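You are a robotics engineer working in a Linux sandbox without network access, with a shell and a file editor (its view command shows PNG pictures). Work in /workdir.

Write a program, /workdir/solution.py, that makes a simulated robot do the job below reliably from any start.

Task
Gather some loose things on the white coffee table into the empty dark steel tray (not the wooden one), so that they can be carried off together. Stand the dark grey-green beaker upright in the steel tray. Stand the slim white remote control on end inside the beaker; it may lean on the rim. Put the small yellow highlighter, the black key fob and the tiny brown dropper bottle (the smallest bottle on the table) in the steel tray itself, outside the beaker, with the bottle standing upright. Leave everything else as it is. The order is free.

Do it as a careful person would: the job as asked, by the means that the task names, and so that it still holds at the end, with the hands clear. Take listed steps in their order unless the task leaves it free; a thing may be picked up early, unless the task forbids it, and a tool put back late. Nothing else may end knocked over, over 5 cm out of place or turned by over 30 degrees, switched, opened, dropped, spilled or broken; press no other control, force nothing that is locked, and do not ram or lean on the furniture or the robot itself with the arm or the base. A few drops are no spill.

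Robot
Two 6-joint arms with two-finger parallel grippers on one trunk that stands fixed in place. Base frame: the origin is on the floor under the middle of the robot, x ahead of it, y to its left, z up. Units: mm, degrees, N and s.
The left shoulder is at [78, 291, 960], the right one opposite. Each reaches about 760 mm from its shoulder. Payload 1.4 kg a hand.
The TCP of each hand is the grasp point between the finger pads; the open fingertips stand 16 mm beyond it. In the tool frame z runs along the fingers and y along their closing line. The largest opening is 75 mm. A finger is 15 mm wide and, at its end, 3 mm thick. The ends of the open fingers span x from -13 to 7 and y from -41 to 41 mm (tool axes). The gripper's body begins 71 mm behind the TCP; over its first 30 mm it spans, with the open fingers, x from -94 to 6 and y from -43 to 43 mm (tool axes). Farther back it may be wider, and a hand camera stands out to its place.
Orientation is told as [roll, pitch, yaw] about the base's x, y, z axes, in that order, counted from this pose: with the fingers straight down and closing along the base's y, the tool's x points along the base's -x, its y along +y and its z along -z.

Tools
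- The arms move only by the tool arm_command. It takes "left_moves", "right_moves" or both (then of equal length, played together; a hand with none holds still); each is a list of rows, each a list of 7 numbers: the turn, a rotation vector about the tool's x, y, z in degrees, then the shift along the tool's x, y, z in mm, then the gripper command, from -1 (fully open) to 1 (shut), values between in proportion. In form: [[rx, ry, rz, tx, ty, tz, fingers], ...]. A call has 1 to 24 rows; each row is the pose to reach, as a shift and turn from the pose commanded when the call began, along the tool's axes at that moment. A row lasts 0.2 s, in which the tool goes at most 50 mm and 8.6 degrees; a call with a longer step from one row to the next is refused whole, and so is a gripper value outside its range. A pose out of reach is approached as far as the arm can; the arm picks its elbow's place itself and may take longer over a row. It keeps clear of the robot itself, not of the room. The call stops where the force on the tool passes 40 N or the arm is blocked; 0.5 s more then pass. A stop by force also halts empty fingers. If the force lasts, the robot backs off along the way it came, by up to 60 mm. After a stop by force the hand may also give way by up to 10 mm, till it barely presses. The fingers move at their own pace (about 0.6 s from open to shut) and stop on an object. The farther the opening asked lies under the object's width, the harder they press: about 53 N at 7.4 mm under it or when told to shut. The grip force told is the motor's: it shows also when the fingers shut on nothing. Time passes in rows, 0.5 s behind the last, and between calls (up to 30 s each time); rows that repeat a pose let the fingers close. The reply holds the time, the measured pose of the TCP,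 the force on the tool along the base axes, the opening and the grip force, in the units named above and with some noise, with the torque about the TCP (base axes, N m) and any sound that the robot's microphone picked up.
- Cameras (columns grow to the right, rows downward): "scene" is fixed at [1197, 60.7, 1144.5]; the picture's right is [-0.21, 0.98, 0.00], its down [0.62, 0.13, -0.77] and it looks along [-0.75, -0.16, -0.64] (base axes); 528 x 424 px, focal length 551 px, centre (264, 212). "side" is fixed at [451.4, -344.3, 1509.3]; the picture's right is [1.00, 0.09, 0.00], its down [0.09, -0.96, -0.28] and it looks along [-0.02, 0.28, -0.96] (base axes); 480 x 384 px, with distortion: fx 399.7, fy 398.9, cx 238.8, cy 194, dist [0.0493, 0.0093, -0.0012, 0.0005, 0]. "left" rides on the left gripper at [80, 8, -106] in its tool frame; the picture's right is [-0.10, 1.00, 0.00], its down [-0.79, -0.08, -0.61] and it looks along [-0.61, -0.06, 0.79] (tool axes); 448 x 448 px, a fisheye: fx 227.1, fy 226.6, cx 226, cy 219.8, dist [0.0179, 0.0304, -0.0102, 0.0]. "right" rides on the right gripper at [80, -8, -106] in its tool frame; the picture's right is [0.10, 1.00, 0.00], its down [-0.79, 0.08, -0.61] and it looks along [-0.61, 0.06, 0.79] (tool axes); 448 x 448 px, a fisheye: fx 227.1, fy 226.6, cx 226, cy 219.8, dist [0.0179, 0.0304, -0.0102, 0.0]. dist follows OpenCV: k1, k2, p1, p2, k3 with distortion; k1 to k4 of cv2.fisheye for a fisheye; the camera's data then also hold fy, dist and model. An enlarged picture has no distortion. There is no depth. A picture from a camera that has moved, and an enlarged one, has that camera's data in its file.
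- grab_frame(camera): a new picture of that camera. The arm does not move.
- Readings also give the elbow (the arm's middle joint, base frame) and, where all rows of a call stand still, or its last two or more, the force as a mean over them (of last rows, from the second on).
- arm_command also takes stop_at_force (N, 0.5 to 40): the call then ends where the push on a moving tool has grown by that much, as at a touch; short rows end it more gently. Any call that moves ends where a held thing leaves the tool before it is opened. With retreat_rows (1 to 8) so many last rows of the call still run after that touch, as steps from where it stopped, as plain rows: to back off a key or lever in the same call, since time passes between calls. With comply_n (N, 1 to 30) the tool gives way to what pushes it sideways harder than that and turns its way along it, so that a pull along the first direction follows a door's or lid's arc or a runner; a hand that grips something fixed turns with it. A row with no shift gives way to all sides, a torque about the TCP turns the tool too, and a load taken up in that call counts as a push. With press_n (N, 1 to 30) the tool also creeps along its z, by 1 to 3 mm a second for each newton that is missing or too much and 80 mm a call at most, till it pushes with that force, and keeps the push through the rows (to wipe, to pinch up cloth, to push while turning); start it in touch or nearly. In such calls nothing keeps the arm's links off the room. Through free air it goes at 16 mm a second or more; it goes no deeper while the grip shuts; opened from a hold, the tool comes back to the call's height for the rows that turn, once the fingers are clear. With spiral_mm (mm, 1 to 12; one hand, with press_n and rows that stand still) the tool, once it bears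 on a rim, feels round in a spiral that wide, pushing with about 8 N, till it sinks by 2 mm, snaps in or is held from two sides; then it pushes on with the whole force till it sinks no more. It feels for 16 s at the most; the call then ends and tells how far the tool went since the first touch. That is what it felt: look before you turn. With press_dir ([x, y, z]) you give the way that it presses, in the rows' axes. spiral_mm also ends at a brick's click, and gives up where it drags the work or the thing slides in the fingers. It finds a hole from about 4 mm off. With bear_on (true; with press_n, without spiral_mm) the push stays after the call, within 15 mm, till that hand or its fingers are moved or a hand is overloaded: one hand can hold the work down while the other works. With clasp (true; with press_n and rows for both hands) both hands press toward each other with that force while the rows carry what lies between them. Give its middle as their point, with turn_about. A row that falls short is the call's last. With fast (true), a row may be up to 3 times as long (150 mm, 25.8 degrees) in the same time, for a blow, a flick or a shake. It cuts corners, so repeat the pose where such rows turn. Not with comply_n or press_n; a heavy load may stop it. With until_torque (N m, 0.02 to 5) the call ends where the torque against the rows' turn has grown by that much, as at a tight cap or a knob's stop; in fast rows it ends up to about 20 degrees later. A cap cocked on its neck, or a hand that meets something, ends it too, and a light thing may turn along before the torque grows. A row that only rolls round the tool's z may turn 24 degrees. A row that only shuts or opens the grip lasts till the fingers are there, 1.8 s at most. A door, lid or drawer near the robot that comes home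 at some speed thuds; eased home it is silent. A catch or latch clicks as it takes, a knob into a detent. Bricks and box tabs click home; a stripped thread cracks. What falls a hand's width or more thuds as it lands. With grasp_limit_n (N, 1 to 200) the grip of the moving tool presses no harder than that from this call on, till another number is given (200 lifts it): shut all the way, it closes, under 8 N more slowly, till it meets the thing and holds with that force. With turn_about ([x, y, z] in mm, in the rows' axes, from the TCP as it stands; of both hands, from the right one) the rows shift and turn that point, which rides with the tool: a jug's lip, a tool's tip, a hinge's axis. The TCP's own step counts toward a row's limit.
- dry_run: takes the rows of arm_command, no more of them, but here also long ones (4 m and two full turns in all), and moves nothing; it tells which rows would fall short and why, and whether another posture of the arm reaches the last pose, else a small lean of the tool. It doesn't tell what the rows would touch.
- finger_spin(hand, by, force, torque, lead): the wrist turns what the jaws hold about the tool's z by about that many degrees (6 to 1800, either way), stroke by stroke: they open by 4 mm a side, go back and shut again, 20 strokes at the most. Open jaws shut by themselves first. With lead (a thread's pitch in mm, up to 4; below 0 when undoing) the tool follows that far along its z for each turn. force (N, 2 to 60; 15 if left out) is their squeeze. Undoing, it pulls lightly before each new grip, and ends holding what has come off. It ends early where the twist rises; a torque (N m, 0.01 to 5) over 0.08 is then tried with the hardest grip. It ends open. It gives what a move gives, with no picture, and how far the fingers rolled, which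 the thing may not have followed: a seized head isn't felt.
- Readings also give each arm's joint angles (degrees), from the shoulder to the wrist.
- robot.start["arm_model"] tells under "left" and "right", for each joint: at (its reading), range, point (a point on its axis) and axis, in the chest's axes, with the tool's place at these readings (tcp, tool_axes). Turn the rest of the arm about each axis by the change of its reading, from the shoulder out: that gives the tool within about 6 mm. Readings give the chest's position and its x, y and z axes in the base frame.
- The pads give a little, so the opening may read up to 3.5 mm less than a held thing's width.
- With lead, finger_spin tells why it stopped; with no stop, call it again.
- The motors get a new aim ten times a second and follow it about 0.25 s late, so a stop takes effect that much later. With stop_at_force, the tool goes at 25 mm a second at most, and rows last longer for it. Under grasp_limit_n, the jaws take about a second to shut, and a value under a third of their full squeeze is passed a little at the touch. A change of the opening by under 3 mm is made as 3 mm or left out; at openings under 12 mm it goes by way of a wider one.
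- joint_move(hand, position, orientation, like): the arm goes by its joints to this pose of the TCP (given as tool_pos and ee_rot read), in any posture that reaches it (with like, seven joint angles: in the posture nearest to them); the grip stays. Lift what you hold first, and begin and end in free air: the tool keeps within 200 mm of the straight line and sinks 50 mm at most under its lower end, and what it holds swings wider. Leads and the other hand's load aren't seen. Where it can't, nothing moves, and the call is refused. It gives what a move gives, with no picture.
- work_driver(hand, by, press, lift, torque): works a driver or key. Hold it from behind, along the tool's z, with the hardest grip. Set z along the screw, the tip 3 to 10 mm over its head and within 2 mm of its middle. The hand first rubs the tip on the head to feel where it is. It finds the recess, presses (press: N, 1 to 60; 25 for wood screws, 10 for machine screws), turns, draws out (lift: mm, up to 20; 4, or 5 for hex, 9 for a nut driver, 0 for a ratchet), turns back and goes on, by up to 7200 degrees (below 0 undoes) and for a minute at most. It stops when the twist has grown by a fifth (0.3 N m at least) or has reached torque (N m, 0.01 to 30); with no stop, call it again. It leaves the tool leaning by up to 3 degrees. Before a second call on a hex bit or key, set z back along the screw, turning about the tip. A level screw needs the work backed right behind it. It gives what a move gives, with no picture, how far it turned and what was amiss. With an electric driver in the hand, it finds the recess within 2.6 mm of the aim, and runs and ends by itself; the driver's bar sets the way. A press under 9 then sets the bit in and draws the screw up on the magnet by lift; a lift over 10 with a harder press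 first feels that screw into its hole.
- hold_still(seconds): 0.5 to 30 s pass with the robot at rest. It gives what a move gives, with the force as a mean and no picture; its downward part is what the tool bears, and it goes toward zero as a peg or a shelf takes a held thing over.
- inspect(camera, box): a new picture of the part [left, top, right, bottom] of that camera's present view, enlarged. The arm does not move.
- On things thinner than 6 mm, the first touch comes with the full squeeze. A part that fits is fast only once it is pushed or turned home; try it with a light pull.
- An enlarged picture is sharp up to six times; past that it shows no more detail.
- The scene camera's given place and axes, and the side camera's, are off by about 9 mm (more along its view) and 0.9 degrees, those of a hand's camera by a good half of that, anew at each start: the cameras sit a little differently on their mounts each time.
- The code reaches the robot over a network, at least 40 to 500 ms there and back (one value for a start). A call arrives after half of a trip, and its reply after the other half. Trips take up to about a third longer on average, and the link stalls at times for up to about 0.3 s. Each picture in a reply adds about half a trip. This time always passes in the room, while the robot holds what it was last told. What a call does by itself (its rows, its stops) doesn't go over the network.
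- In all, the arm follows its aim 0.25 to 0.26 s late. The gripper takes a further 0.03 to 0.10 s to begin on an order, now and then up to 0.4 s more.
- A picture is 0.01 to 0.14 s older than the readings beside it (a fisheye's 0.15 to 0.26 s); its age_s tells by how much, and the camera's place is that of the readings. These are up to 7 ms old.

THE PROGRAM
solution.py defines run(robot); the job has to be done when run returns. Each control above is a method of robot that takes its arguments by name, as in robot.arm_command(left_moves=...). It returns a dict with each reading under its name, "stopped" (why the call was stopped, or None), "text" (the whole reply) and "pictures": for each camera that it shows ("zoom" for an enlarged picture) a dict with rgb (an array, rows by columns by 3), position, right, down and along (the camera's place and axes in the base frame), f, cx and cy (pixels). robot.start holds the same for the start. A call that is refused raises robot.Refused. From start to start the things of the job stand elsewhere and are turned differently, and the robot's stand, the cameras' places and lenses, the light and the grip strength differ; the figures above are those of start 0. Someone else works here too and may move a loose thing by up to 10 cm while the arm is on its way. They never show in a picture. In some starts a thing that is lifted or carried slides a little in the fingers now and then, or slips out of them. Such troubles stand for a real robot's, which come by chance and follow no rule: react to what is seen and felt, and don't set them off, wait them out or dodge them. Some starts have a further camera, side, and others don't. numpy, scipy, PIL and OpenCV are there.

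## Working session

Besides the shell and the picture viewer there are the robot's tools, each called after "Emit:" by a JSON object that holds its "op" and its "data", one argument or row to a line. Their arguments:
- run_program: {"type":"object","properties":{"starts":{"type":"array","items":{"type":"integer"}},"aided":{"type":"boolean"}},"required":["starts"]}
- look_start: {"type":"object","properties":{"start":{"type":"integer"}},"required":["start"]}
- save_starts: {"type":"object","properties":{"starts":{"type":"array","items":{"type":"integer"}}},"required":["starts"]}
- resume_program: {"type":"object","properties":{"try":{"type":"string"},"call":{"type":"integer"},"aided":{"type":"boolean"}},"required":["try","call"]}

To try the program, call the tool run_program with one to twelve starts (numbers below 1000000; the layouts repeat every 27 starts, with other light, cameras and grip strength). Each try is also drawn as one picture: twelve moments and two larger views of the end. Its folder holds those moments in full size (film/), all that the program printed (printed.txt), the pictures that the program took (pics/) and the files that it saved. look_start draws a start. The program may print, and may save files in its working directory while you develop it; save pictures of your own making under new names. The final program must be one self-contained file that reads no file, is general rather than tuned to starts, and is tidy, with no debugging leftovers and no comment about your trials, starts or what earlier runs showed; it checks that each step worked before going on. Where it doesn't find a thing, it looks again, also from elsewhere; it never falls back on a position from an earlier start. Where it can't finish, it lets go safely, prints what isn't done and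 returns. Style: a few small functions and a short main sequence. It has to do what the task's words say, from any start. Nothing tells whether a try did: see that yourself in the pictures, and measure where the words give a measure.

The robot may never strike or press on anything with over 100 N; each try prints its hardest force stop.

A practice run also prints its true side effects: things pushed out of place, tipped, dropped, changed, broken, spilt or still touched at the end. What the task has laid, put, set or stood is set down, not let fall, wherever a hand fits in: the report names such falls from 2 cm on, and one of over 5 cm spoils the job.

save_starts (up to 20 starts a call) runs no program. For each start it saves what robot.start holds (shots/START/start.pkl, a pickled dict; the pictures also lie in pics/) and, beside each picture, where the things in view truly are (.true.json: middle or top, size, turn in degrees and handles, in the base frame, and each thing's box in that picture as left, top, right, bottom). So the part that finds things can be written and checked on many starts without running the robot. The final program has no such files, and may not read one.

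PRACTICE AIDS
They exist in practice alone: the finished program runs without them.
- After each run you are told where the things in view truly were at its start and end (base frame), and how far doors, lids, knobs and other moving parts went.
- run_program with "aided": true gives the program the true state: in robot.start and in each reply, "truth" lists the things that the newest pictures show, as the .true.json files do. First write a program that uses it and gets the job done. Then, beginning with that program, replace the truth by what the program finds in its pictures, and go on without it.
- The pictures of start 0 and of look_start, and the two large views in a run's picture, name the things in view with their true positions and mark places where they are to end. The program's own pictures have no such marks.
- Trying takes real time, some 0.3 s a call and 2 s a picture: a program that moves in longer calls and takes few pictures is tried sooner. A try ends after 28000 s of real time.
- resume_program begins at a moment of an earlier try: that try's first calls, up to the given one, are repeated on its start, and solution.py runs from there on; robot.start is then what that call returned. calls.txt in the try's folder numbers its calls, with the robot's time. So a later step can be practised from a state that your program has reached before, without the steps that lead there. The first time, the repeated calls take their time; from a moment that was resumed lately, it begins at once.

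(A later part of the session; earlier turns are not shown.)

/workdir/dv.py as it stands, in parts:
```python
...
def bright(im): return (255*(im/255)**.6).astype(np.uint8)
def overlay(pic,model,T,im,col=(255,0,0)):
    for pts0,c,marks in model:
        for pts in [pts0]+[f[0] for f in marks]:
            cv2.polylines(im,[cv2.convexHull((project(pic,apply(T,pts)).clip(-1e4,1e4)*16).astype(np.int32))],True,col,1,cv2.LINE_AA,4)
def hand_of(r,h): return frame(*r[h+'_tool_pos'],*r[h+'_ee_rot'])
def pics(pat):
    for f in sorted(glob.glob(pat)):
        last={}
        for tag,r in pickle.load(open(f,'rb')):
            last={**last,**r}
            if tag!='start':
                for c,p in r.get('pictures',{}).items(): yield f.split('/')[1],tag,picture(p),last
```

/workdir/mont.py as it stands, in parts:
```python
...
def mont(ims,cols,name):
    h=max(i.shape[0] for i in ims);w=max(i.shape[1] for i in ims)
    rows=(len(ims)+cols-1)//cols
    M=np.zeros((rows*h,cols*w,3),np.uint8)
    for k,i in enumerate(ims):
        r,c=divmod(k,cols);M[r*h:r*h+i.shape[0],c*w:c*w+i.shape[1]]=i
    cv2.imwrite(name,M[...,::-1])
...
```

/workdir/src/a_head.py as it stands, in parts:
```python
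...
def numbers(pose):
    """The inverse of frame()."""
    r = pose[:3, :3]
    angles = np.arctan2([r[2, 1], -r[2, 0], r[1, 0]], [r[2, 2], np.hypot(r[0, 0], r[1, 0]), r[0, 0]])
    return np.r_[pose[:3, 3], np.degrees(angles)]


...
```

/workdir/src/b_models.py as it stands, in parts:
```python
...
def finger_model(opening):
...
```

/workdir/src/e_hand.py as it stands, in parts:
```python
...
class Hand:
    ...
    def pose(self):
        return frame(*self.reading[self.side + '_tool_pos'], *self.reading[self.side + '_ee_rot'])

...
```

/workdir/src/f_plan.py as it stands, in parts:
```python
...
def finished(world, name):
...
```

```bash
cd /workdir && cat src/d_arm.py src/e_hand.py src/f_plan.py
```

```text
# ---------------------------------------------------------------- what the arms can reach

def shoulder(side):
    return frame(60, 300 * SIDES[side], 960)


def bearing(side, poses):
    """The direction from the shoulder to the poses."""
    way = poses[..., :3, 3] - shoulder(side)[:3, 3]
    return np.degrees(np.arctan2(way[..., 1], way[..., 0]))


def slack(side, poses):
    """How many degrees the joints stay from their nearest limit in these poses of the hand; below 0: out of reach."""
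    upper, fore = 264, 252.2
    wrist = apply(poses, [WRIST])[..., 0, :] - shoulder(side)[:3, 3]
    out = unit(wrist * [1, 1, 0])
    r, across, z = (np.einsum('...i,...ij->j...', axis, poses[..., :3, :3]) for axis in (out, np.cross(UP, out), UP))
    lean = np.arctan2(-r[2], z[2])
    far, high = (wrist * out).sum(-1) - 20 - 74 * np.sin(lean), wrist[..., 2] + 74 * np.cos(lean)
    span = np.hypot(far, high)
    rise = np.arctan2(high, far) + np.arccos(np.clip((upper ** 2 + span ** 2 - fore ** 2) / (2 * upper * span), -1, 1))
    drop = np.arctan2(high - upper * np.sin(rise), far - upper * np.cos(rise))
    ahead = r * np.cos(lean) + z * np.sin(lean)
    rise, drop, lean, sideways, roll = np.degrees(
        [rise, drop, lean, np.arcsin(across[2].clip(-1, 1)), np.arctan2(ahead[1], ahead[0])])
    return np.min([rise + 28, (rise - drop - 12) / 2, 160 - rise + drop, 88 - abs(drop + 76.25 - lean),
                   88 - abs(sideways), 118 - abs(roll)], 0)


WRIST = [44, 0, 166.3]
# ---------------------------------------------------------------- driving one hand

def path(*stops, step=40):
    """Poses a row apart, from the first of the stops through the others."""
    rows = []
    for a, b in zip(map(numbers, stops), map(numbers, stops[1:])):
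        count = int(max(np.linalg.norm((b - a)[:3]) / step, np.linalg.norm((b - a)[3:]) / 6)) + 1
        rows.append(np.linspace(a, b, count + 1)[1:])
    return frame(*np.concatenate(rows).T)


class Hand:
    def __init__(self, robot, side):
        self.robot, self.side, self.reading = robot, side, robot.start
        self.asked = OPEN
        self.mount = np.zeros(3)

    @property
    def pose(self):
        return frame(*self.reading[self.side + '_tool_pos'], *self.reading[self.side + '_ee_rot'])

    @property
    def opening(self):
        return self.reading[self.side + '_opening']

    def send(self, steps):
        """Play poses that are counted from the hand as it stands."""
        rows = np.c_[Rotation.from_matrix(steps[:, :3, :3]).as_rotvec(degrees=True), steps[:, :3, 3]]
        rows = np.c_[rows * [-1, 1, -1, -1, 1, -1], np.full(len(rows), 1 - 2 * self.asked / OPEN)]
        self.reading = self.robot.arm_command(**{self.side + '_moves': rows.tolist()})
        return not self.reading['stopped']

    def move(self, *stops, step=40):
        """Go through the poses; False if the arm was stopped on the way."""
        rows = np.r_[self.pose[None], path(self.pose, *stops, step=step)]
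        return all(self.send(inv(rows[i]) @ rows[i + 1:i + 25]) for i in range(0, len(rows) - 1, 24))

    def grip(self, opening):
        self.asked = min(opening, OPEN)
        self.send(np.eye(4)[None])

    def settle(self):
        self.reading = self.robot.hold_still(seconds=.5)
# ---------------------------------------------------------------- keeping clear of the room

CELL, MAP_CORNER, MAP_CELLS = 2.0, np.array([0, -800]), (800, 500)


def cells(points):
    return np.rint((points[..., :2] - MAP_CORNER) / CELL).astype(np.int32)


def grid(x, y, z, step=12):
    """Points that fill a box with these ranges."""
    axes = [np.linspace(a, b, 1 + int(np.ceil(abs(b - a) / step))) for a, b in (x, y, z)]
    return np.stack(np.meshgrid(*axes), -1).reshape(-1, 3)


def hand_points(opening):
    """The fingers, and with some room round them the gripper's body, the wrist and the camera."""
    cuts = [(-16, 5, 3), (-8, 12, 4), (0, 20, 6), (10, 30, 8), (20, 39, 11), (30, 48, 15), (42, 60, 20), (57, 100, 28)]
    fingers = np.concatenate([grid((-7, back), (opening / 2, opening / 2 + thick), (z, z), 20)
                              for z, back, thick in cuts])
    camera = apply(combine(frame(-86, [-30, -10, 10, 30], 120), frame(pitch=np.arange(0, 360, 45))), [[19, 0, 0]])
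    return np.r_[fingers, fingers * [1, -1, 1], grid((-12, 100), (-52, 52), (68, 68), 26), camera[:, 0],
                 grid((-50, 100), (-50, 50), (125, 125), 50)]


def thing_points(name):
    points = corners(MODEL[name], np.eye(4))
    return np.unique(np.round(np.r_[points, points * [.5, 1, 1], points * [0, 1, 1]] / 4), axis=0) * 4


class Terrain:
    """The height of everything on the table, seen from above."""

    def __init__(self, world, without=None):
        self.grown = {0: np.full(MAP_CELLS, TABLE, np.float32)}
        for k in np.linspace(0, 1, 13):
            size = np.array(TRAY_RIM) if k == 0 else (1 - k) * np.array([398, 268]) + k * np.array(TRAY_FLOOR)
            self.fill(apply(world['tray'], outline(*size, 0, corner=48 - 26 * k)), RIM + k * (FLOOR - RIM))
        for name in SIZE.keys() & world.keys() - {without}:
            points = corners(MODEL[name], world[name])
            self.fill(points, points[:, 2].max())
        for points in world['clutter']:
            self.fill(points, points[0, 2])

    def fill(self, points, height):
        cv2.fillConvexPoly(self.grown[0], cv2.convexHull(cells(points)), float(height))

    def above(self, points, margin):
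        """How high the lowest of the points is over what stands within `margin` of it."""
        if margin not in self.grown:
            self.grown[margin] = grow(self.grown[0], int(margin / CELL))
        at = cells(points).clip(0, np.array(MAP_CELLS[::-1]) - 1)
        return (points[..., 2] - self.grown[margin][at[..., 1], at[..., 0]]).min(-1)

    def strain(self, points, margins):
        """0 with the widest of the margins round the points, growing as they get less, infinite without any."""
        tight = sum(self.above(points, margin) < -2.5 for margin in margins)
        return np.where(tight < len(margins), tight ** 2, np.inf)


# ---------------------------------------------------------------- choosing the next step

Holds = namedtuple('Holds', 'poses costs opening drag', defaults=(False,))
Plan = namedtuple('Plan', 'name hand holds places grasp goal cost')
HOME = {'bottle': (10, 78), 'highlighter': (-125, -10), 'fob': (-105, 55), 'beaker': (60, -30)}   # wished-for spots


def in_tray(world, pose):
    return bool((abs((inv(world['tray']) @ pose)[:2, 3]) < np.array(TRAY_RIM) / 2 - 15).all())


def heading(poses):
    return np.degrees(np.arctan2(poses[..., 1, 0], poses[..., 0, 0]))


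def turn(a, b):
    """The angle between two poses."""
    return np.degrees(np.arccos(np.clip(((a[..., :3, :3] * b[..., :3, :3]).sum((-1, -2)) - 1) / 2, -1, 1)))


def rest_on(poses, points, height):
    """The poses raised or lowered till the lowest of their points is at this height."""
    return shifted(poses, (height - apply(poses, points)[..., 2].min(-1))[..., None] * UP)


def grasps(world, name, by_end=False):
    """Ways to take the thing: the beaker by its rim, the bottle by its body, the others across their width."""
    pose, turns, pitches = world[name], frame(yaw=np.arange(0, 360, 15)), np.arange(-45, 26, 5)
    if name == 'beaker':
        walls = frame(0, [39.5, -39.5], 54, [-5, 5])
        poses, opening = combine(pose, turns, walls, frame(pitch=pitches[:10]), frame(-8, 0, -4)), 40
    elif name == 'bottle':
        poses, opening = combine(pose, turns, frame(pitch=pitches[:-3]), frame(-4, 0, 4)), 56
    else:
        along, pitches = ([50], [10, 15, 20, 25]) if by_end else ([0, -10, -20], pitches)
        poses = combine(frame(*pose[:3, 3], yaw=heading(pose) + [0, 180]), frame(along), frame(pitch=pitches),
                        frame(-2, 0, 9))
        poses = rest_on(poses, [[-7, 0, -16], [5, 0, -16]], FLOOR if in_tray(world, pose) else TABLE)
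        return Holds(poses, 0 if by_end else (1 - poses[:, 2, 2]) * 6 + gap(poses, pose) / 15, SIZE[name][1] + 24)
    return Holds(poses, (1 - poses[:, 2, 2]) * 6, opening)


def presses(world, name, hand):
    """Ways to put one tip of the open fingers on a flat thing's nearer half. That reaches farther than any grasp."""
    length, width, height = SIZE[name]
    ends = shifted(world[name] @ frame([(width - length) / 2, (length - width) / 2]), height / 2 * UP)
    spot = min(ends, key=lambda end: gap(end, shoulder(hand.side)))
    aims = combine(frame(*spot[:3, 3], yaw=bearing(hand.side, spot) + np.arange(-30, 31, 10)),
                   frame(5, 0, 4, 0, np.arange(-54, -29, 4)))
    poses = np.concatenate([combine(aims, frame(yaw=-side * np.array([0, 20, 40, 60])), frame(7, side * 38.5, 16))
                            for side in (-1, 1)])
    return Holds(poses, np.maximum(5 - hand.slack(poses), 0) ** 2, OPEN, drag=True)


def stretch(hand, poses):
    """The cost of coming near the joints' limits."""
    room = hand.slack(poses)
    return np.where(room > 1.5, np.maximum(8 - room, 0) ** 2 / 8, np.inf)


def choose(world, name, hand, holds, places, held=False):
    """The cheapest pair of a hold and a place for which the hand reaches and fits at both ends, or None."""
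    terrain, points = Terrain(world, name), hand_points(holds.opening)
    costs = holds.costs + turn(holds.poses, hand.pose) / (15 if gap(hand.pose, world[name]) < 80 else 100)
    if not held:
        costs = costs + terrain.strain(apply(holds.poses, points), (2, 6, 10, 16))
        costs = costs + (0 if holds.drag else stretch(hand, holds.poses))
    usable = [i for i in np.argsort(costs)[:80] if costs[i] < 200]
    goals, goal_costs = places(world, name, hand)
    goals, goal_costs = goals[np.isfinite(goal_costs)], goal_costs[np.isfinite(goal_costs)]
    if not usable or not len(goals):
        return None
    grips = inv(world[name]) @ holds.poses[usable]
    totals = np.array([stretch(hand, goals @ grip) + cost + goal_costs for grip, cost in zip(grips, costs[usable])])
    order, best = np.argsort(totals, axis=None)[:np.isfinite(totals).sum()], None
    for start in range(0, len(order), 500):
        i, j = np.unravel_index(order[start:start + 500], totals.shape)
        if best and best.cost <= totals[i[0], j[0]]:
            break
        way = [world[name] + k * (goals[j] - world[name]) for k in ((.25, .5, .75, 1) if holds.drag else (1,))]
        full = totals[i, j] + np.max([terrain.strain(apply(w @ grips[i], points), (2, 6, 12)) for w in way], 0)
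        k = full.argmin()
        if full[k] < (best.cost if best else np.inf):
            best = Plan(name, hand, holds, places, grips[i[k]], goals[j[k]], full[k])
    return best


def spots(world, name, hand, places, height, yaws):
    """The thing at those of the places that the hand may reach, and the cost of its nearness to anything else."""
    goals = combine(places[gap(places, shoulder(hand.side)) < 640], frame(yaw=yaws))
    goals[:, 2, 3] = height + SIZE[name][2] / 2
    return goals, Terrain(world, name).strain(apply(goals, thing_points(name)), (4, 10, 16, 24))


def tray_places(world, name, hand, home=None):
    floor = combine(world['tray'], frame(*grid((-155, 155), (-95, 95), (0, 0), 10).T))
    yaws = np.arange(0, 360, 20) if name in FLAT else heading(world[name]) + np.arange(-60, 61, 20)
    goals, costs = spots(world, name, hand, floor, FLOOR, yaws)
    costs = costs + gap(goals, world['tray'] @ frame(*home or HOME[name])) / 25
    if name == 'beaker':
        turns = bearing(hand.side, goals)[:, None] + [-30, -15, 0, 15, 30]
        costs = costs + stretch(hand, frame(goals[:, :1, 3], goals[:, 1:2, 3], FLOOR + 125, 0, -75, turns)).min(1)
    return goals, costs


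def corner_cleared(world, name, hand):
    return tray_places(world, name, hand, home=(-110, -70))


def in_beaker(world, name, hand):
    stand = frame(*world['beaker'][:2, 3], FLOOR + 5 + SIZE[name][0] / 2, yaw=np.arange(0, 360, 10))
    goals = combine(stand, frame(pitch=[-90, 90]), frame(roll=[0, 180]))
    return goals, np.zeros(len(goals))


def on_table(world, goals, costs, name):
    """Rule out places nearer to the table's edge than anything has been seen to stand."""
    return goals, np.where(apply(goals, thing_points(name))[..., 0].min(1) > world['edge'], costs, np.inf)


def handy_places(world, name, hand):
    """Places on the table where the thing lies well for its grasp: the remote across the arm, the others along it."""
    around = combine(frame(*world[name][:2, 3]), frame(*grid((-150, 90), (-120, 120), (0, 0), 15).T))
    goals, costs = spots(world, name, hand, around, TABLE, np.arange(0, 360, 20))
    askew = abs(np.sin(np.radians(heading(goals) - bearing(hand.side, goals) - 90 * (name == 'remote'))))
    wanted = 330 if name == 'remote' else 440
    costs = costs + 20 * askew + abs(gap(goals, shoulder(hand.side)) - wanted) / 15 + gap(goals, world[name]) / 50
    return on_table(world, goals, costs, name)


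def nearer_places(world, name, hand):
    """Places nearer to the shoulder that the thing can slide to in a straight line."""
    shifts = grid((-200, 40), (-140, 140), (0, 0), 10)
    goals = combine(frame(*shifts.T), world[name])
    way = apply(world[name], thing_points(name)) + shifts[:, None]
    terrain, now = Terrain(world, name), apply(world[name], thing_points(name))
    costs = terrain.strain(way, (4, 12, 24, 40)) + 3 * np.max(
        [terrain.strain(now + k * (way - now), (0, 4)) for k in (.2, .4, .6, .8)], 0)
    left, before = gap(goals, shoulder(hand.side)), gap(world[name], shoulder(hand.side))
    costs = np.where(left < before - 25, costs + abs(left - 400) / 8 + gap(goals, world[name]) / 50, np.inf)
    return (goals, costs) if in_tray(world, world[name]) else on_table(world, goals, costs, name)


def finished(world, name):
    pose = world.get(name)
    if pose is None or not in_tray(world, pose):
        return False
    if name == 'remote':
        return finished(world, 'beaker') and gap(pose, world['beaker']) < 30 and abs(pose[2, 0]) > .8
    return name in FLAT or pose[2, 2] > .9


def next_step(world, hands, name):
    """Carry the thing to its place; else make room for it, lay it better on the table or slide it nearer."""
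    hand, other = sorted(hands, key=lambda hand: gap(world[name], shoulder(hand.side)))
    final = grasps(world, name, by_end=name == 'remote'), in_beaker if name == 'remote' else tray_places
    plan = choose(world, name, hand, *final)
    placed = [thing for thing in SMALL if finished(world, thing)]
    if not plan and placed and choose({k: v for k, v in world.items() if k not in placed}, name, hand, *final):
        blocker = min(placed, key=lambda thing: gap(world[thing], shoulder(hand.side)))
        plan = (choose(world, blocker, other, presses(world, blocker, other), nearer_places) if blocker in FLAT
                else choose(world, blocker, other, grasps(world, blocker), corner_cleared))
    if not plan and name in FLAT:
        plan = (choose(world, name, hand, grasps(world, name), handy_places)
                or choose(world, name, hand, presses(world, name, hand), nearer_places))
    return plan


def next_plan(world, hands):
    """The first step that can be made: tall things go before the flat ones beside them, near ones before far ones."""
    flat = sorted({'highlighter', 'fob'} & world.keys(), key=lambda name: gap(world[name], shoulder('left')))
    for name in ['bottle', *flat, 'beaker'] + ['remote'] * finished(world, 'beaker'):
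        plan = name in world and not finished(world, name) and next_step(world, hands, name)
        if plan:
            return plan
```

```bash
cd /workdir && cat dv.py t5.py t2.py tr.py mont.py
```

```text
# dev helpers: loads the src parts into this namespace
import glob,pickle,time,sys,os
for _f in sorted(glob.glob('/workdir/src/[a-y]_*.py')): exec(compile(open(_f).read(),_f,'exec'))
from mont import mont
np.set_printoptions(precision=1,suppress=True,linewidth=200)
NAME={'remote':'remote control','fob':'key fob','highlighter':'small highlighter','bottle':'dropper bottle','beaker':'dark green beaker','tray':'steel tray'}
def true_pose(T,k):
    t=[t for t in T if t['name']==NAME[k] and 'centre' in t][0]
    if k=='tray': return frame(*t['centre'][:2],RIM,yaw=(t['yaw']+180)%180-90)
    P=frame(*t['centre'][:2],t['foot_top_z'][0]+SIZE[k][2]/2,yaw=t['yaw'] if k not in('bottle','beaker') else 0)
    return P@frame(-12) if k=='fob' else P
def bright(im): return (255*(im/255)**.6).astype(np.uint8)
def overlay(pic,model,T,im,col=(255,0,0)):
    for pts0,c,marks in model:
        for pts in [pts0]+[f[0] for f in marks]:
            cv2.polylines(im,[cv2.convexHull((project(pic,apply(T,pts)).clip(-1e4,1e4)*16).astype(np.int32))],True,col,1,cv2.LINE_AA,4)
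def hand_of(r,h): return frame(*r[h+'_tool_pos'],*r[h+'_ee_rot'])
def pics(pat):
    for f in sorted(glob.glob(pat)):
        last={}
        for tag,r in pickle.load(open(f,'rb')):
            last={**last,**r}
            if tag!='start':
                for c,p in r.get('pictures',{}).items(): yield f.split('/')[1],tag,picture(p),last
from dv import *
from tr import truth
class Stub:
    def __init__(s,side): s.side=side; s.pose=frame(450,150*SIDES[side],800); s.bias=np.zeros(3)
    def slack(s,p): return slack(s.side,shifted(p,s.bias))
def world_of(n):
    t=truth(n); T=list(t.values()); w={k:true_pose(T,k) for k in NAME}
    bx,by=w['bottle'][:2,3]; 
    tin=[v for k,v in t.items() if k=='tall red tea tin']
    if tin: bx,by=tin[0]['centre'][0]-87,tin[0]['centre'][1]-195
    w['clutter']=[outline(500,500,490,bx+245,by+115+250),outline(450,450,700,bx+245,by+115+250)]
    w['edge']=w['bottle'][0,3]-14
    return w
if __name__=='__main__':
  for a in sys.argv[1:]:
    n=int(a); w=world_of(n%27); s=f'{n}: '; t0=time.time(); hands=[Stub('left'),Stub('right')]
    if n>=27:
        for h in hands: h.bias=np.random.default_rng(n).normal(0,7,3)
    for i in range(14):
        p=next_plan(w,hands)
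        if not p: break
        H=p.goal@p.grasp; G=w[p.name]@p.grasp; w[p.name]=p.goal
        s+=f"{p.hand.side[0].upper()}{p.name[:3]}:{p.places.__name__[:4]}({p.cost:.0f}) "
    print(s,'OK' if all(finished(w,k) for k in SIZE) else 'FAIL',round(time.time()-t0),flush=True)
from dv import *
from tr import truth
mount=pickle.load(open('v/mount.pkl','rb')); cams=pickle.load(open('v/cams.pkl','rb'))
L=[x for x in pics('runs/006_start*/log.pkl') if x[1].startswith('look')]
V={'plain':([solid(outline(414,283,-3,corner=50),outline(414,283,-2,corner=50),(.3,.3,.3))],True),
   'floor':([solid(outline(414,283,-3,corner=50),outline(414,283,-2,corner=50),(.3,.3,.3),(outline(350,226,-45,corner=22),(.38,.38,.38)))],False),
   'floor+rim':([solid(outline(414,283,-3,corner=50),outline(414,283,-2,corner=50),(.38,.38,.38),(outline(396,266,-1,corner=42),(.3,.3,.3)),(outline(350,226,-45,corner=22),(.38,.38,.38)))],False)}
for name,(M,ro) in V.items():
  print(name)
  for run,tag,pic,r in L:
        h=tag[5:]; H=hand_of(r,h); t0=time.time()
        pic=pic._replace(pose=shifted(pic.pose,-H[:3,:3]@mount[run,h]))
        pic=pic._replace(seen=1-grow(draw(pic,finger_model(75),H)[1],4))
        view=window(pic,outline(640,640,TABLE+48,540,0),5,LOOK_DOWN)
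        s0,T0=search(view,M,[frame(540,0,TABLE+48,yaw=a) for a in range(-16,17,4)])[0]
        s,T=refine(pic,M,T0,[20,20,10,4,4,5],(6,3,1.5),rim_only=ro)
        tt=true_pose(list(truth(int(run.split('start')[1])).values()),'tray')
        ex=numbers(cams[run]@inv(pic.pose)@T)-numbers(tt) if h=='left' else ''
        print(' ',run[9:],h[0],round(s0,2),(numbers(T0)-numbers(tt))[[0,1,5]],round(s,2),numbers(T)-numbers(tt),round(time.time()-t0,1),ex)
import json,glob,pickle
def truth(n):
    T={}
    for f in glob.glob(f'shots/{n}/pics/*.true.json'):
        for t in json.load(open(f))['things']:
            T[t['name']+('_top' if 'top' in t else '')]=t
    return T
if __name__=='__main__':
  names=set()
  for n in range(40):
    T=truth(n); names|=set(T)
    s=pickle.load(open(f'shots/{n}/start.pkl','rb'))
    print(n,' | '.join(f"{k[:6]} {T[k]['centre'][0]:.0f},{T[k]['centre'][1]:.0f},{T[k]['foot_top_z'][0]:.0f} {T[k]['yaw']:.0f}" for k in ['steel tray','dark green beaker','remote control','small highlighter','key fob','dropper bottle','tall red tea tin'] if k in T))
  print(names)
  for n in range(40):
    T=truth(n)
    s=pickle.load(open(f'shots/{n}/start.pkl','rb'))
    print(n,[T[k]['size'] for k in ['steel tray','dark green beaker','remote control','small highlighter','key fob','dropper bottle'] if k in T], s['left_tool_pos'],s['right_tool_pos'],s['chest position'])
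import pickle,numpy as np,cv2,sys
def mont(ims,cols,name):
    h=max(i.shape[0] for i in ims);w=max(i.shape[1] for i in ims)
    rows=(len(ims)+cols-1)//cols
    M=np.zeros((rows*h,cols*w,3),np.uint8)
    for k,i in enumerate(ims):
        r,c=divmod(k,cols);M[r*h:r*h+i.shape[0],c*w:c*w+i.shape[1]]=i
    cv2.imwrite(name,M[...,::-1])
if __name__=='__main__':
  for cam in ['scene','side']:
    for b in range(3):
        ims=[]
        for n in range(9*b,9*b+9):
            s=pickle.load(open(f'shots/{n}/start.pkl','rb'))
            im=s['pictures'][cam]['rgb'].copy()
            cv2.putText(im,str(n),(5,25),0,0.8,(255,255,0),2)
            ims.append(im)
        mont(ims,3,f'v/{cam}{b}.png')
```

```bash
cd /workdir && python - <<'E'
import re
s=open('src/f_plan.py').read()
s=s.replace("""        return finished(world, 'beaker') and gap(pose, world['beaker']) < 30 and abs(pose[2, 0]) > .8
    return name in FLAT or pose[2, 2] > .9""","""        return finished(world, 'beaker') and bool(gap(pose, world['beaker']) < 30 and abs(pose[2, 0]) > .8)
    return name in FLAT or bool(pose[2, 2] > .9)""")
open('src/f_plan.py','w').write(s)
E
export OMP_NUM_THREADS=1 OPENBLAS_NUM_THREADS=1; time (python t5.py $(seq 0 13) > v/a.txt 2>&1 & python t5.py $(seq 14 26) > v/b.txt 2>&1; wait); cat v/a.txt v/b.txt
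```

```text
0: Lbot:tray(8) Lhig:hand(14) Lhig:tray(10) Lfob:near(9) Rbot:corn(1) Lfob:tray(8) Rbea:tray(2) Rrem:in_b(1)  OK 3
1: Lbot:tray(4) Lfob:tray(10) Lhig:near(3) Lhig:tray(18) Rbea:tray(1) Rrem:in_b(0)  OK 2
2: Lbot:tray(2) Lhig:tray(1) Lfob:near(6) Lfob:tray(2) Rbea:tray(2) Rrem:in_b(1)  OK 3
3: Lbot:tray(1) Lhig:near(3) Lhig:tray(2) Lfob:near(4) Lfob:tray(3) Rbea:tray(1) Rrem:in_b(1)  OK 3
4: Lbot:tray(1) Lhig:tray(2) Lfob:tray(5) Rbea:tray(1) Rrem:hand(2) Rrem:in_b(1)  OK 2
5: Lbot:tray(1) Lhig:tray(4) Lfob:near(3) Lfob:tray(2) Rbea:tray(1) Rrem:in_b(1)  OK 3
6: Lbot:tray(1) Lhig:tray(1) Lfob:tray(10) Rbea:tray(1) Rrem:in_b(1)  OK 2
7: Lbot:tray(3) Lhig:near(3) Lhig:tray(6) Lfob:near(4) Lfob:tray(10) Rbea:tray(1) Rrem:in_b(1)  OK 3
8: Lbot:tray(6) Rbot:corn(1) Lfob:tray(7) Lhig:tray(6) Rbea:tray(3) Rrem:hand(3) Rrem:in_b(1)  OK 2
9: Lbot:tray(3) Lhig:tray(6) Lfob:near(16) Lfob:tray(6) Rbea:tray(0) Rrem:in_b(1)  OK 2
10: Lbot:tray(9) Rbot:corn(1) Lhig:tray(29) Lfob:near(4) Rhig:near(13) Lfob:tray(17) Rbea:tray(3) Rrem:in_b(3)  OK 2
11: Lbot:tray(2) Lhig:near(8) Lhig:tray(2) Lfob:near(4) Lfob:tray(6) Rbea:tray(2) Rrem:hand(3) Rrem:in_b(1)  OK 3
12: Lbot:tray(7) Lhig:hand(19) Lhig:tray(3) Lfob:near(7) Lfob:tray(25) Rbea:tray(3) Rrem:hand(8) Rrem:in_b(1)  OK 3
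13: Lbot:tray(3) Lfob:tray(2) Lhig:near(4) Rfob:near(7) Lhig:tray(16) Rbea:tray(2) Rrem:in_b(1)  OK 2
14: Lbot:tray(1) Lhig:tray(14) Lfob:near(4) Lfob:tray(15) Rbea:tray(2) Rrem:hand(4) Rrem:in_b(1)  OK 3
15: Lbot:tray(2) Lhig:tray(6) Lfob:near(21) Lfob:tray(15) Rbea:tray(1) Rrem:hand(3) Rrem:in_b(1)  OK 3
16: Lbot:tray(6) Lhig:near(4) Lhig:near(6) Lhig:tray(24) Lfob:near(5) Lfob:tray(28) Rbea:tray(3) Rrem:hand(3) Rrem:in_b(1)  OK 3
17: Lbot:tray(8) Lhig:tray(12) Lfob:near(15) Rbot:corn(1) Lfob:tray(8) Rbea:tray(2) Rrem:in_b(8)  OK 3
18: Lbot:tray(2) Lhig:tray(0) Lfob:tray(5) Rbea:tray(2) Rrem:hand(2) Rrem:in_b(1)  OK 1
19: Lbot:tray(1) Lhig:tray(1) Lfob:near(3) Lfob:tray(7) Rbea:tray(2) Rrem:in_b(1)  OK 2
20: Lbot:tray(5) Lhig:tray(11) Lfob:near(7) Lfob:tray(7) Rbea:tray(1) Rrem:hand(4) Rrem:in_b(1)  OK 2
21: Lbot:tray(2) Lhig:near(2) Lhig:tray(1) Lfob:near(3) Lfob:tray(3) Rbea:tray(1) Rrem:in_b(1)  OK 3
22: Lbot:tray(2) Lhig:tray(5) Lfob:near(5) Lfob:tray(3) Rbea:tray(1) Rrem:in_b(1)  OK 3
23: Lbot:tray(3) Lhig:near(4) Lhig:tray(6) Lfob:near(4) Lfob:tray(19) Rbea:tray(1) Rrem:hand(3) Rrem:in_b(1)  OK 3
24: Lbot:tray(3) Lhig:near(3) Lhig:tray(6) Lfob:near(4) Lfob:tray(6) Rbea:tray(3) Rrem:in_b(2)  OK 3
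25: Lbot:tray(3) Lhig:tray(3) Lfob:near(4) Lfob:tray(5) Rbea:tray(1) Rrem:in_b(1)  OK 2
26: Lbot:tray(1) Lfob:near(3) Lfob:tray(1) Lhig:tray(6) Rbea:tray(1) Rrem:in_b(1)  OK 2
real	0m34.716s
user	1m5.881s
sys	0m1.830s
```

View /workdir/start0/pics/000_side.png

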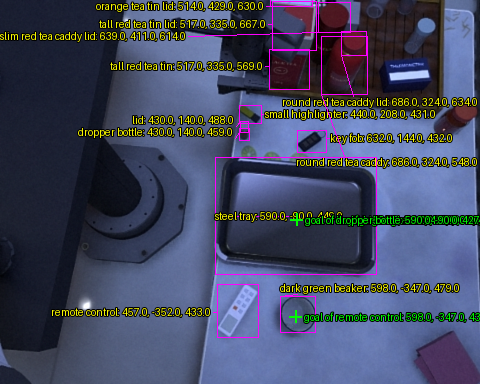

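View /workdir/start0/pics/000_scene.png

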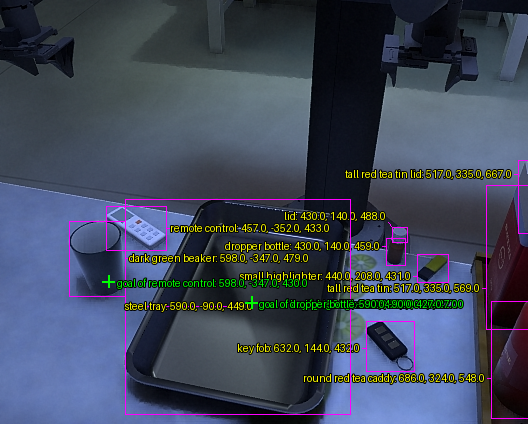

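```bash
cd /workdir && python - <<'E'
from dv import *
L=[x for x in pics('runs/006_start*/log.pkl') if x[1].startswith('look')]
ims=[]
for run,tag,pic,r in L[:6]:
    H=hand_of(r,tag[5:]); print(run,tag,numbers(H))
    im=bright(pic.rgb).copy(); overlay(pic,finger_model(75),H,im); ims.append(im[::-1,::-1])
mont(ims,3,'v/a.png')
E
```

```text
006_start11 look_right [ 432.1 -248.9  779.6    0.6   -9.     0.3]
006_start11 look_left [432.8 149.9 780.4  -0.5  -8.6  -0.2]
006_start13 look_right [ 432.8 -249.3  776.7    0.1   -8.9    0.4]
006_start13 look_left [432.4 149.2 772.8  -0.3  -7.8  -0.1]
006_start17 look_right [ 432.  -249.9  776.2   -0.    -9.1    0.2]
006_start17 look_left [426.  148.7 772.3  -0.5  -7.6   0.2]
```

View /workdir/v/a.png

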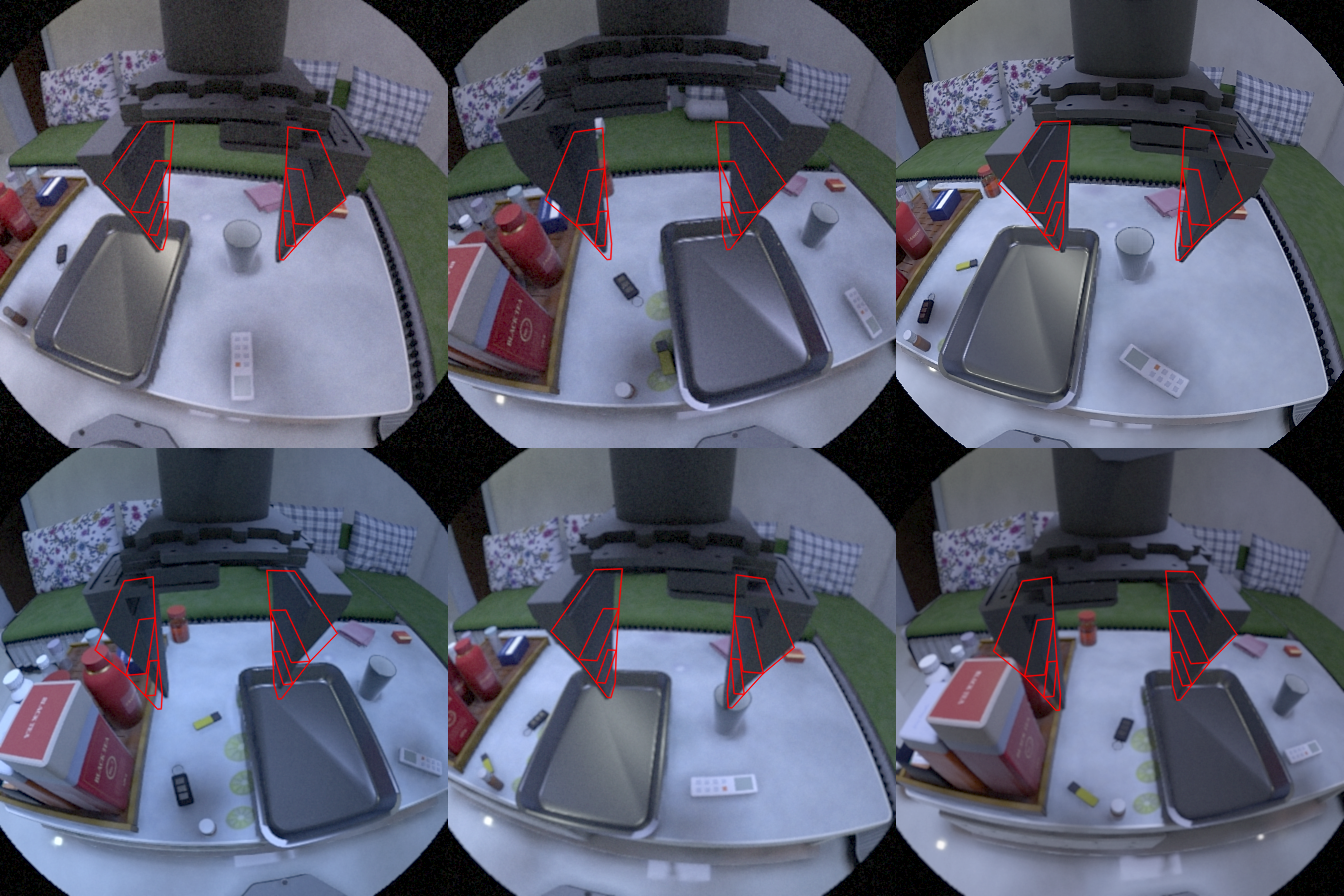

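```bash
cd /workdir && cat t1.py; echo ------; cat t3.py | head -40; echo -----; cat solution.py; python tr.py | head -27
```

```text
from dv import *
ims=[]
for run,tag,pic,r in pics('runs/006_start*/log.pkl'):
    if tag.startswith('tips') or tag.startswith('z '):
        h='left' if any(k in tag for k in('left','bottle','high','fob')) else 'right'
        H=hand_of(r,h); t0=time.time()
        s,T=refine(pic,finger_model(75),H,[5,5,5,0,0,0],(3,1.5,.7,.4))
        print(run[4:],tag[:10],h,round(s,2),(inv(H)@T)[:3,3],round(time.time()-t0,1),end=' | ' if 'beaker' not in tag else '\n')
        if tag.startswith('tips'):
            im=bright(pic.rgb); overlay(pic,finger_model(75),T,im); ims.append(im[180:])
mont(ims,4,'v/g.png')
------
from dv import *
from tr import truth
from scipy.optimize import least_squares
mount=pickle.load(open('v/mount.pkl','rb'))
ims=[];cams={}
for run,tag,pic,r in pics('runs/006_start*/log.pkl'):
    if tag.startswith('look_left'):
        h=tag[5:]; H=hand_of(r,h)
        pic=pic._replace(pose=shifted(pic.pose,-H[:3,:3]@mount[run,h]))
        pic=pic._replace(seen=1-grow(draw(pic,finger_model(75),H)[1],4))
        TT=list(truth(int(run.split('start')[1])).values())
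        P=[];U=[];K=[]
        for k in ('remote','fob','highlighter','bottle','beaker'):
            t=true_pose(TT,k)
            v=window(pic,apply(shifted(np.eye(4),t[:3,3]),outline(220,220,0)),1.5,LOOK_DOWN)
            s0,T0=search(v,MODEL[k],[t])[0]
            s,T=refine(pic,MODEL[k],T0,[10,10,0,0,0,5*(k not in('bottle','beaker'))],(2,1))
            if s>.45: P.append(t[:3,3]);U.append(project(pic,T[:3,3]));K.append(k[:3])
        def cam(x):
            p=pic.pose.copy(); p[:3,:3]=frame(0,0,0,*x[:3])[:3,:3]@p[:3,:3]; p[:3,3]+=x[3:]; return pic._replace(pose=p)
        res=least_squares(lambda x:np.r_[(project(cam(x),P)-U).ravel(),x[3:]/10],np.zeros(6))
        print(run,K,res.x,res.fun[:-3])
        p2=cam(res.x); cams[run]=p2.pose
        tt=true_pose(TT,'tray')
        v=window(p2,apply(tt,outline(430,320,0)),.9,tt@LOOK_DOWN)
        im=bright(v.rgb)
        for o in (outline(400,270,0,corner=45),outline(344,220,-46,corner=20)):
            for p in project(v,apply(tt,np.concatenate([np.linspace(a,b,1+int(np.linalg.norm(a-b)/25),endpoint=False) for a,b in zip(o,np.roll(o,-1,0))]))): cv2.circle(im,tuple(p.round().astype(int)),1,(255,0,0),-1)
        ims.append(im)
mont(ims,3,'v/g.png'); pickle.dump(cams,open('v/cams.pkl','wb'))
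-----
import sys; sys.path.insert(0,'/workdir')
from dv import *
def run(robot):
    sys.stdout=open('out.txt','w')
    T=robot.start['truth']; P=true_pose(T,'fob')
    h=Hand(robot,'left'); S=shoulder('left')
    h.move(shifted(h.pose,[0,0,max(0,620-h.pose[2,3])])); h.grip(0)
    C=np.array([-7,0,-16]); tip=lambda H: apply(H,[C])[0]
    for pitch,depth in ((48,8),(48,16),(35,12)):
        spot=apply(P,[[-10,0,7.5]])[0]
        az=bearing('left',frame(*spot)); out=np.array([np.cos(np.radians(az)),np.sin(np.radians(az)),0])
        G=frame(*spot,0,-pitch,az)@frame(*-C)
        if slack('left',G)<1: continue
        h.move(shifted(G,[0,0,130]),shifted(G,[0,0,35])); h.move(shifted(G,[0,0,12]),step=8)
        for i in range(8):
            z0=h.pose[2,3]; h.send((inv(h.pose)@shifted(h.pose,[0,0,-3]))[None])
            if i and z0-h.pose[2,3]<1.2: break
        print('pitch',pitch,'depth',depth)
        for d in (None,-15*out,-15*out):
            if d is None: h.send(frame(44,0,240)@frame(pitch=np.linspace(0,depth,9)[1:])@frame(-44,0,-240))
            else: h.move(shifted(h.pose,d),step=4)
            Q=true_pose(robot.inspect(camera='left',box=[166,140,286,260])['truth'],'fob')
            print('  tip',tip(h.pose)-spot,numbers(h.pose)[3:],'fob',numbers(Q)-numbers(P),h.reading['left_contact_force'],np.array(h.reading['left_ft_torque'])*10,h.reading['stopped'])
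        h.send(frame(44,0,240)@frame(pitch=-np.linspace(0,depth,5)[1:])@frame(-44,0,-240)); h.move(shifted(h.pose,[0,0,80])); P=true_pose(robot.inspect(camera='left',box=[126,100,326,300])['truth'],'fob'); print('  released',numbers(P)-numbers(Q))
    sys.stdout.flush()
0 steel  590,-90,425 -90 | dark g 598,-347,425 -148 | remote 457,-352,425 -118 | small  440,208,425 -33 | key fo 632,144,425 42 | droppe 430,140,425 -90 | tall r 517,335,455 -92
1 steel  537,-86,425 93 | dark g 557,-343,425 148 | remote 365,-309,425 140 | small  566,172,425 -50 | key fo 579,258,425 11 | droppe 330,190,425 -90 | tall r 417,385,455 -92
2 steel  540,10,425 -90 | dark g 533,-295,425 -57 | remote 382,-277,425 -121 | small  470,229,425 76 | key fo 648,282,425 61 | droppe 380,240,425 -90 | tall r 467,435,455 -92
3 steel  490,10,425 -90 | dark g 548,-248,425 153 | remote 327,-274,425 75 | small  473,293,425 143 | key fo 640,251,425 40 | droppe 330,240,425 -90 | tall r 417,435,455 -92
4 steel  492,35,425 -82 | dark g 527,-297,425 24 | remote 368,-192,425 175 | small  474,290,425 -127 | key fo 605,269,425 176 | droppe 330,240,425 -90 | tall r 417,435,455 -92
5 steel  490,10,425 -90 | dark g 582,-278,425 111 | remote 331,-319,425 57 | small  536,188,425 140 | key fo 582,291,425 -136 | droppe 330,240,425 -90 | tall r 417,435,455 -92
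6 steel  471,73,425 94 | dark g 616,-190,425 162 | remote 340,-255,425 -64 | small  492,282,425 -13 | key fo 642,325,425 -2 | droppe 330,340,425 -90 | tall r 417,535,455 -92
7 steel  532,-54,425 -93 | dark g 601,-285,425 26 | remote 451,-315,425 -113 | small  502,166,425 64 | key fo 621,179,425 -119 | droppe 380,190,425 -90 | tall r 467,385,455 -92
8 steel  596,-60,425 -89 | dark g 531,-340,425 -107 | remote 394,-374,425 23 | small  541,236,425 41 | key fo 456,135,425 180 | droppe 380,190,425 -90 | tall r 467,385,455 -92
9 steel  490,-90,425 -90 | dark g 507,-287,425 89 | remote 378,-354,425 65 | small  445,104,425 33 | key fo 648,141,425 11 | droppe 330,140,425 -90 | tall r 417,335,455 -92
10 steel  608,-119,425 92 | dark g 543,-451,425 116 | remote 429,-389,425 100 | small  463,97,425 -62 | key fo 618,161,425 169 | droppe 380,140,425 -90 | tall r 467,335,455 -92
11 steel  540,10,425 -90 | dark g 667,-262,425 -143 | remote 422,-292,425 -172 | small  439,172,425 8 | key fo 592,233,425 -149 | droppe 380,240,425 -90 | tall r 467,435,455 -92
12 steel  589,-57,425 84 | dark g 552,-378,425 -114 | remote 476,-260,425 -11 | small  519,212,425 -70 | key fo 609,154,425 170 | droppe 430,190,425 -90 | tall r 517,385,455 -92
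13 steel  540,-40,425 -90 | dark g 660,-266,425 -57 | remote 421,-314,425 56 | small  623,184,425 -64 | key fo 475,242,425 14 | droppe 380,190,425 -90 | tall r 467,385,455 -92
14 steel  490,-40,425 -90 | dark g 651,-245,425 156 | remote 504,-289,425 136 | small  454,222,425 126 | key fo 588,161,425 118 | droppe 330,190,425 -90 | tall r 417,385,455 -92
15 steel  496,-54,425 -92 | dark g 577,-373,425 -163 | remote 402,-272,425 41 | small  427,210,425 120 | key fo 636,159,425 -86 | droppe 330,190,425 -90 | tall r 417,385,455 -92
16 steel  583,-44,425 90 | dark g 616,-445,425 47 | remote 464,-394,425 18 | small  475,164,425 -65 | key fo 590,204,425 162 | droppe 380,140,425 -90 | tall r 467,335,455 -92
17 steel  590,-90,425 -90 | dark g 658,-367,425 168 | remote 499,-353,425 -87 | small  473,206,425 52 | key fo 617,119,425 157 | droppe 430,140,425 -90 | tall r 517,335,455 -92
18 steel  547,28,425 85 | dark g 588,-259,425 170 | remote 444,-325,425 11 | small  450,284,425 -12 | key fo 568,255,425 -155 | droppe 380,240,425 -90 | tall r 467,435,455 -92
19 steel  522,28,425 -91 | dark g 528,-288,425 90 | remote 326,-298,425 121 | small  394,266,425 72 | key fo 582,266,425 132 | droppe 330,240,425 -90 | tall r 417,435,455 -92
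20 steel  501,-103,425 91 | dark g 637,-360,425 -138 | remote 393,-425,425 -43 | small  427,160,425 92 | key fo 649,181,425 -33 | droppe 380,140,425 -90 | tall r 467,335,455 -92
21 steel  530,-27,425 91 | dark g 552,-312,425 -56 | remote 407,-364,425 95 | small  538,258,425 168 | key fo 576,159,425 -177 | droppe 380,190,425 -90 | tall r 467,385,455 -92
22 steel  495,18,425 90 | dark g 615,-319,425 22 | remote 378,-308,425 -101 | small  410,234,425 -44 | key fo 641,231,425 14 | droppe 330,190,425 -90 | tall r 417,385,455 -92
23 steel  540,-40,425 -90 | dark g 621,-264,425 116 | remote 456,-370,425 -179 | small  519,154,425 72 | key fo 612,222,425 128 | droppe 380,190,425 -90 | tall r 467,385,455 -92
24 steel  572,2,425 91 | dark g 585,-223,425 78 | remote 444,-289,425 -132 | small  563,201,425 74 | key fo 618,221,425 82 | droppe 380,240,425 -90 | tall r 467,435,455 -92
25 steel  540,-40,425 -90 | dark g 607,-324,425 -139 | remote 443,-283,425 90 | small  443,180,425 7 | key fo 633,176,425 18 | droppe 380,190,425 -90 | tall r 467,385,455 -92
26 steel  490,-40,425 -90 | dark g 629,-247,425 43 | remote 424,-347,425 79 | small  540,218,425 52 | key fo 444,140,425 -177 | droppe 330,190,425 -90 | tall r 417,385,455 -92
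```

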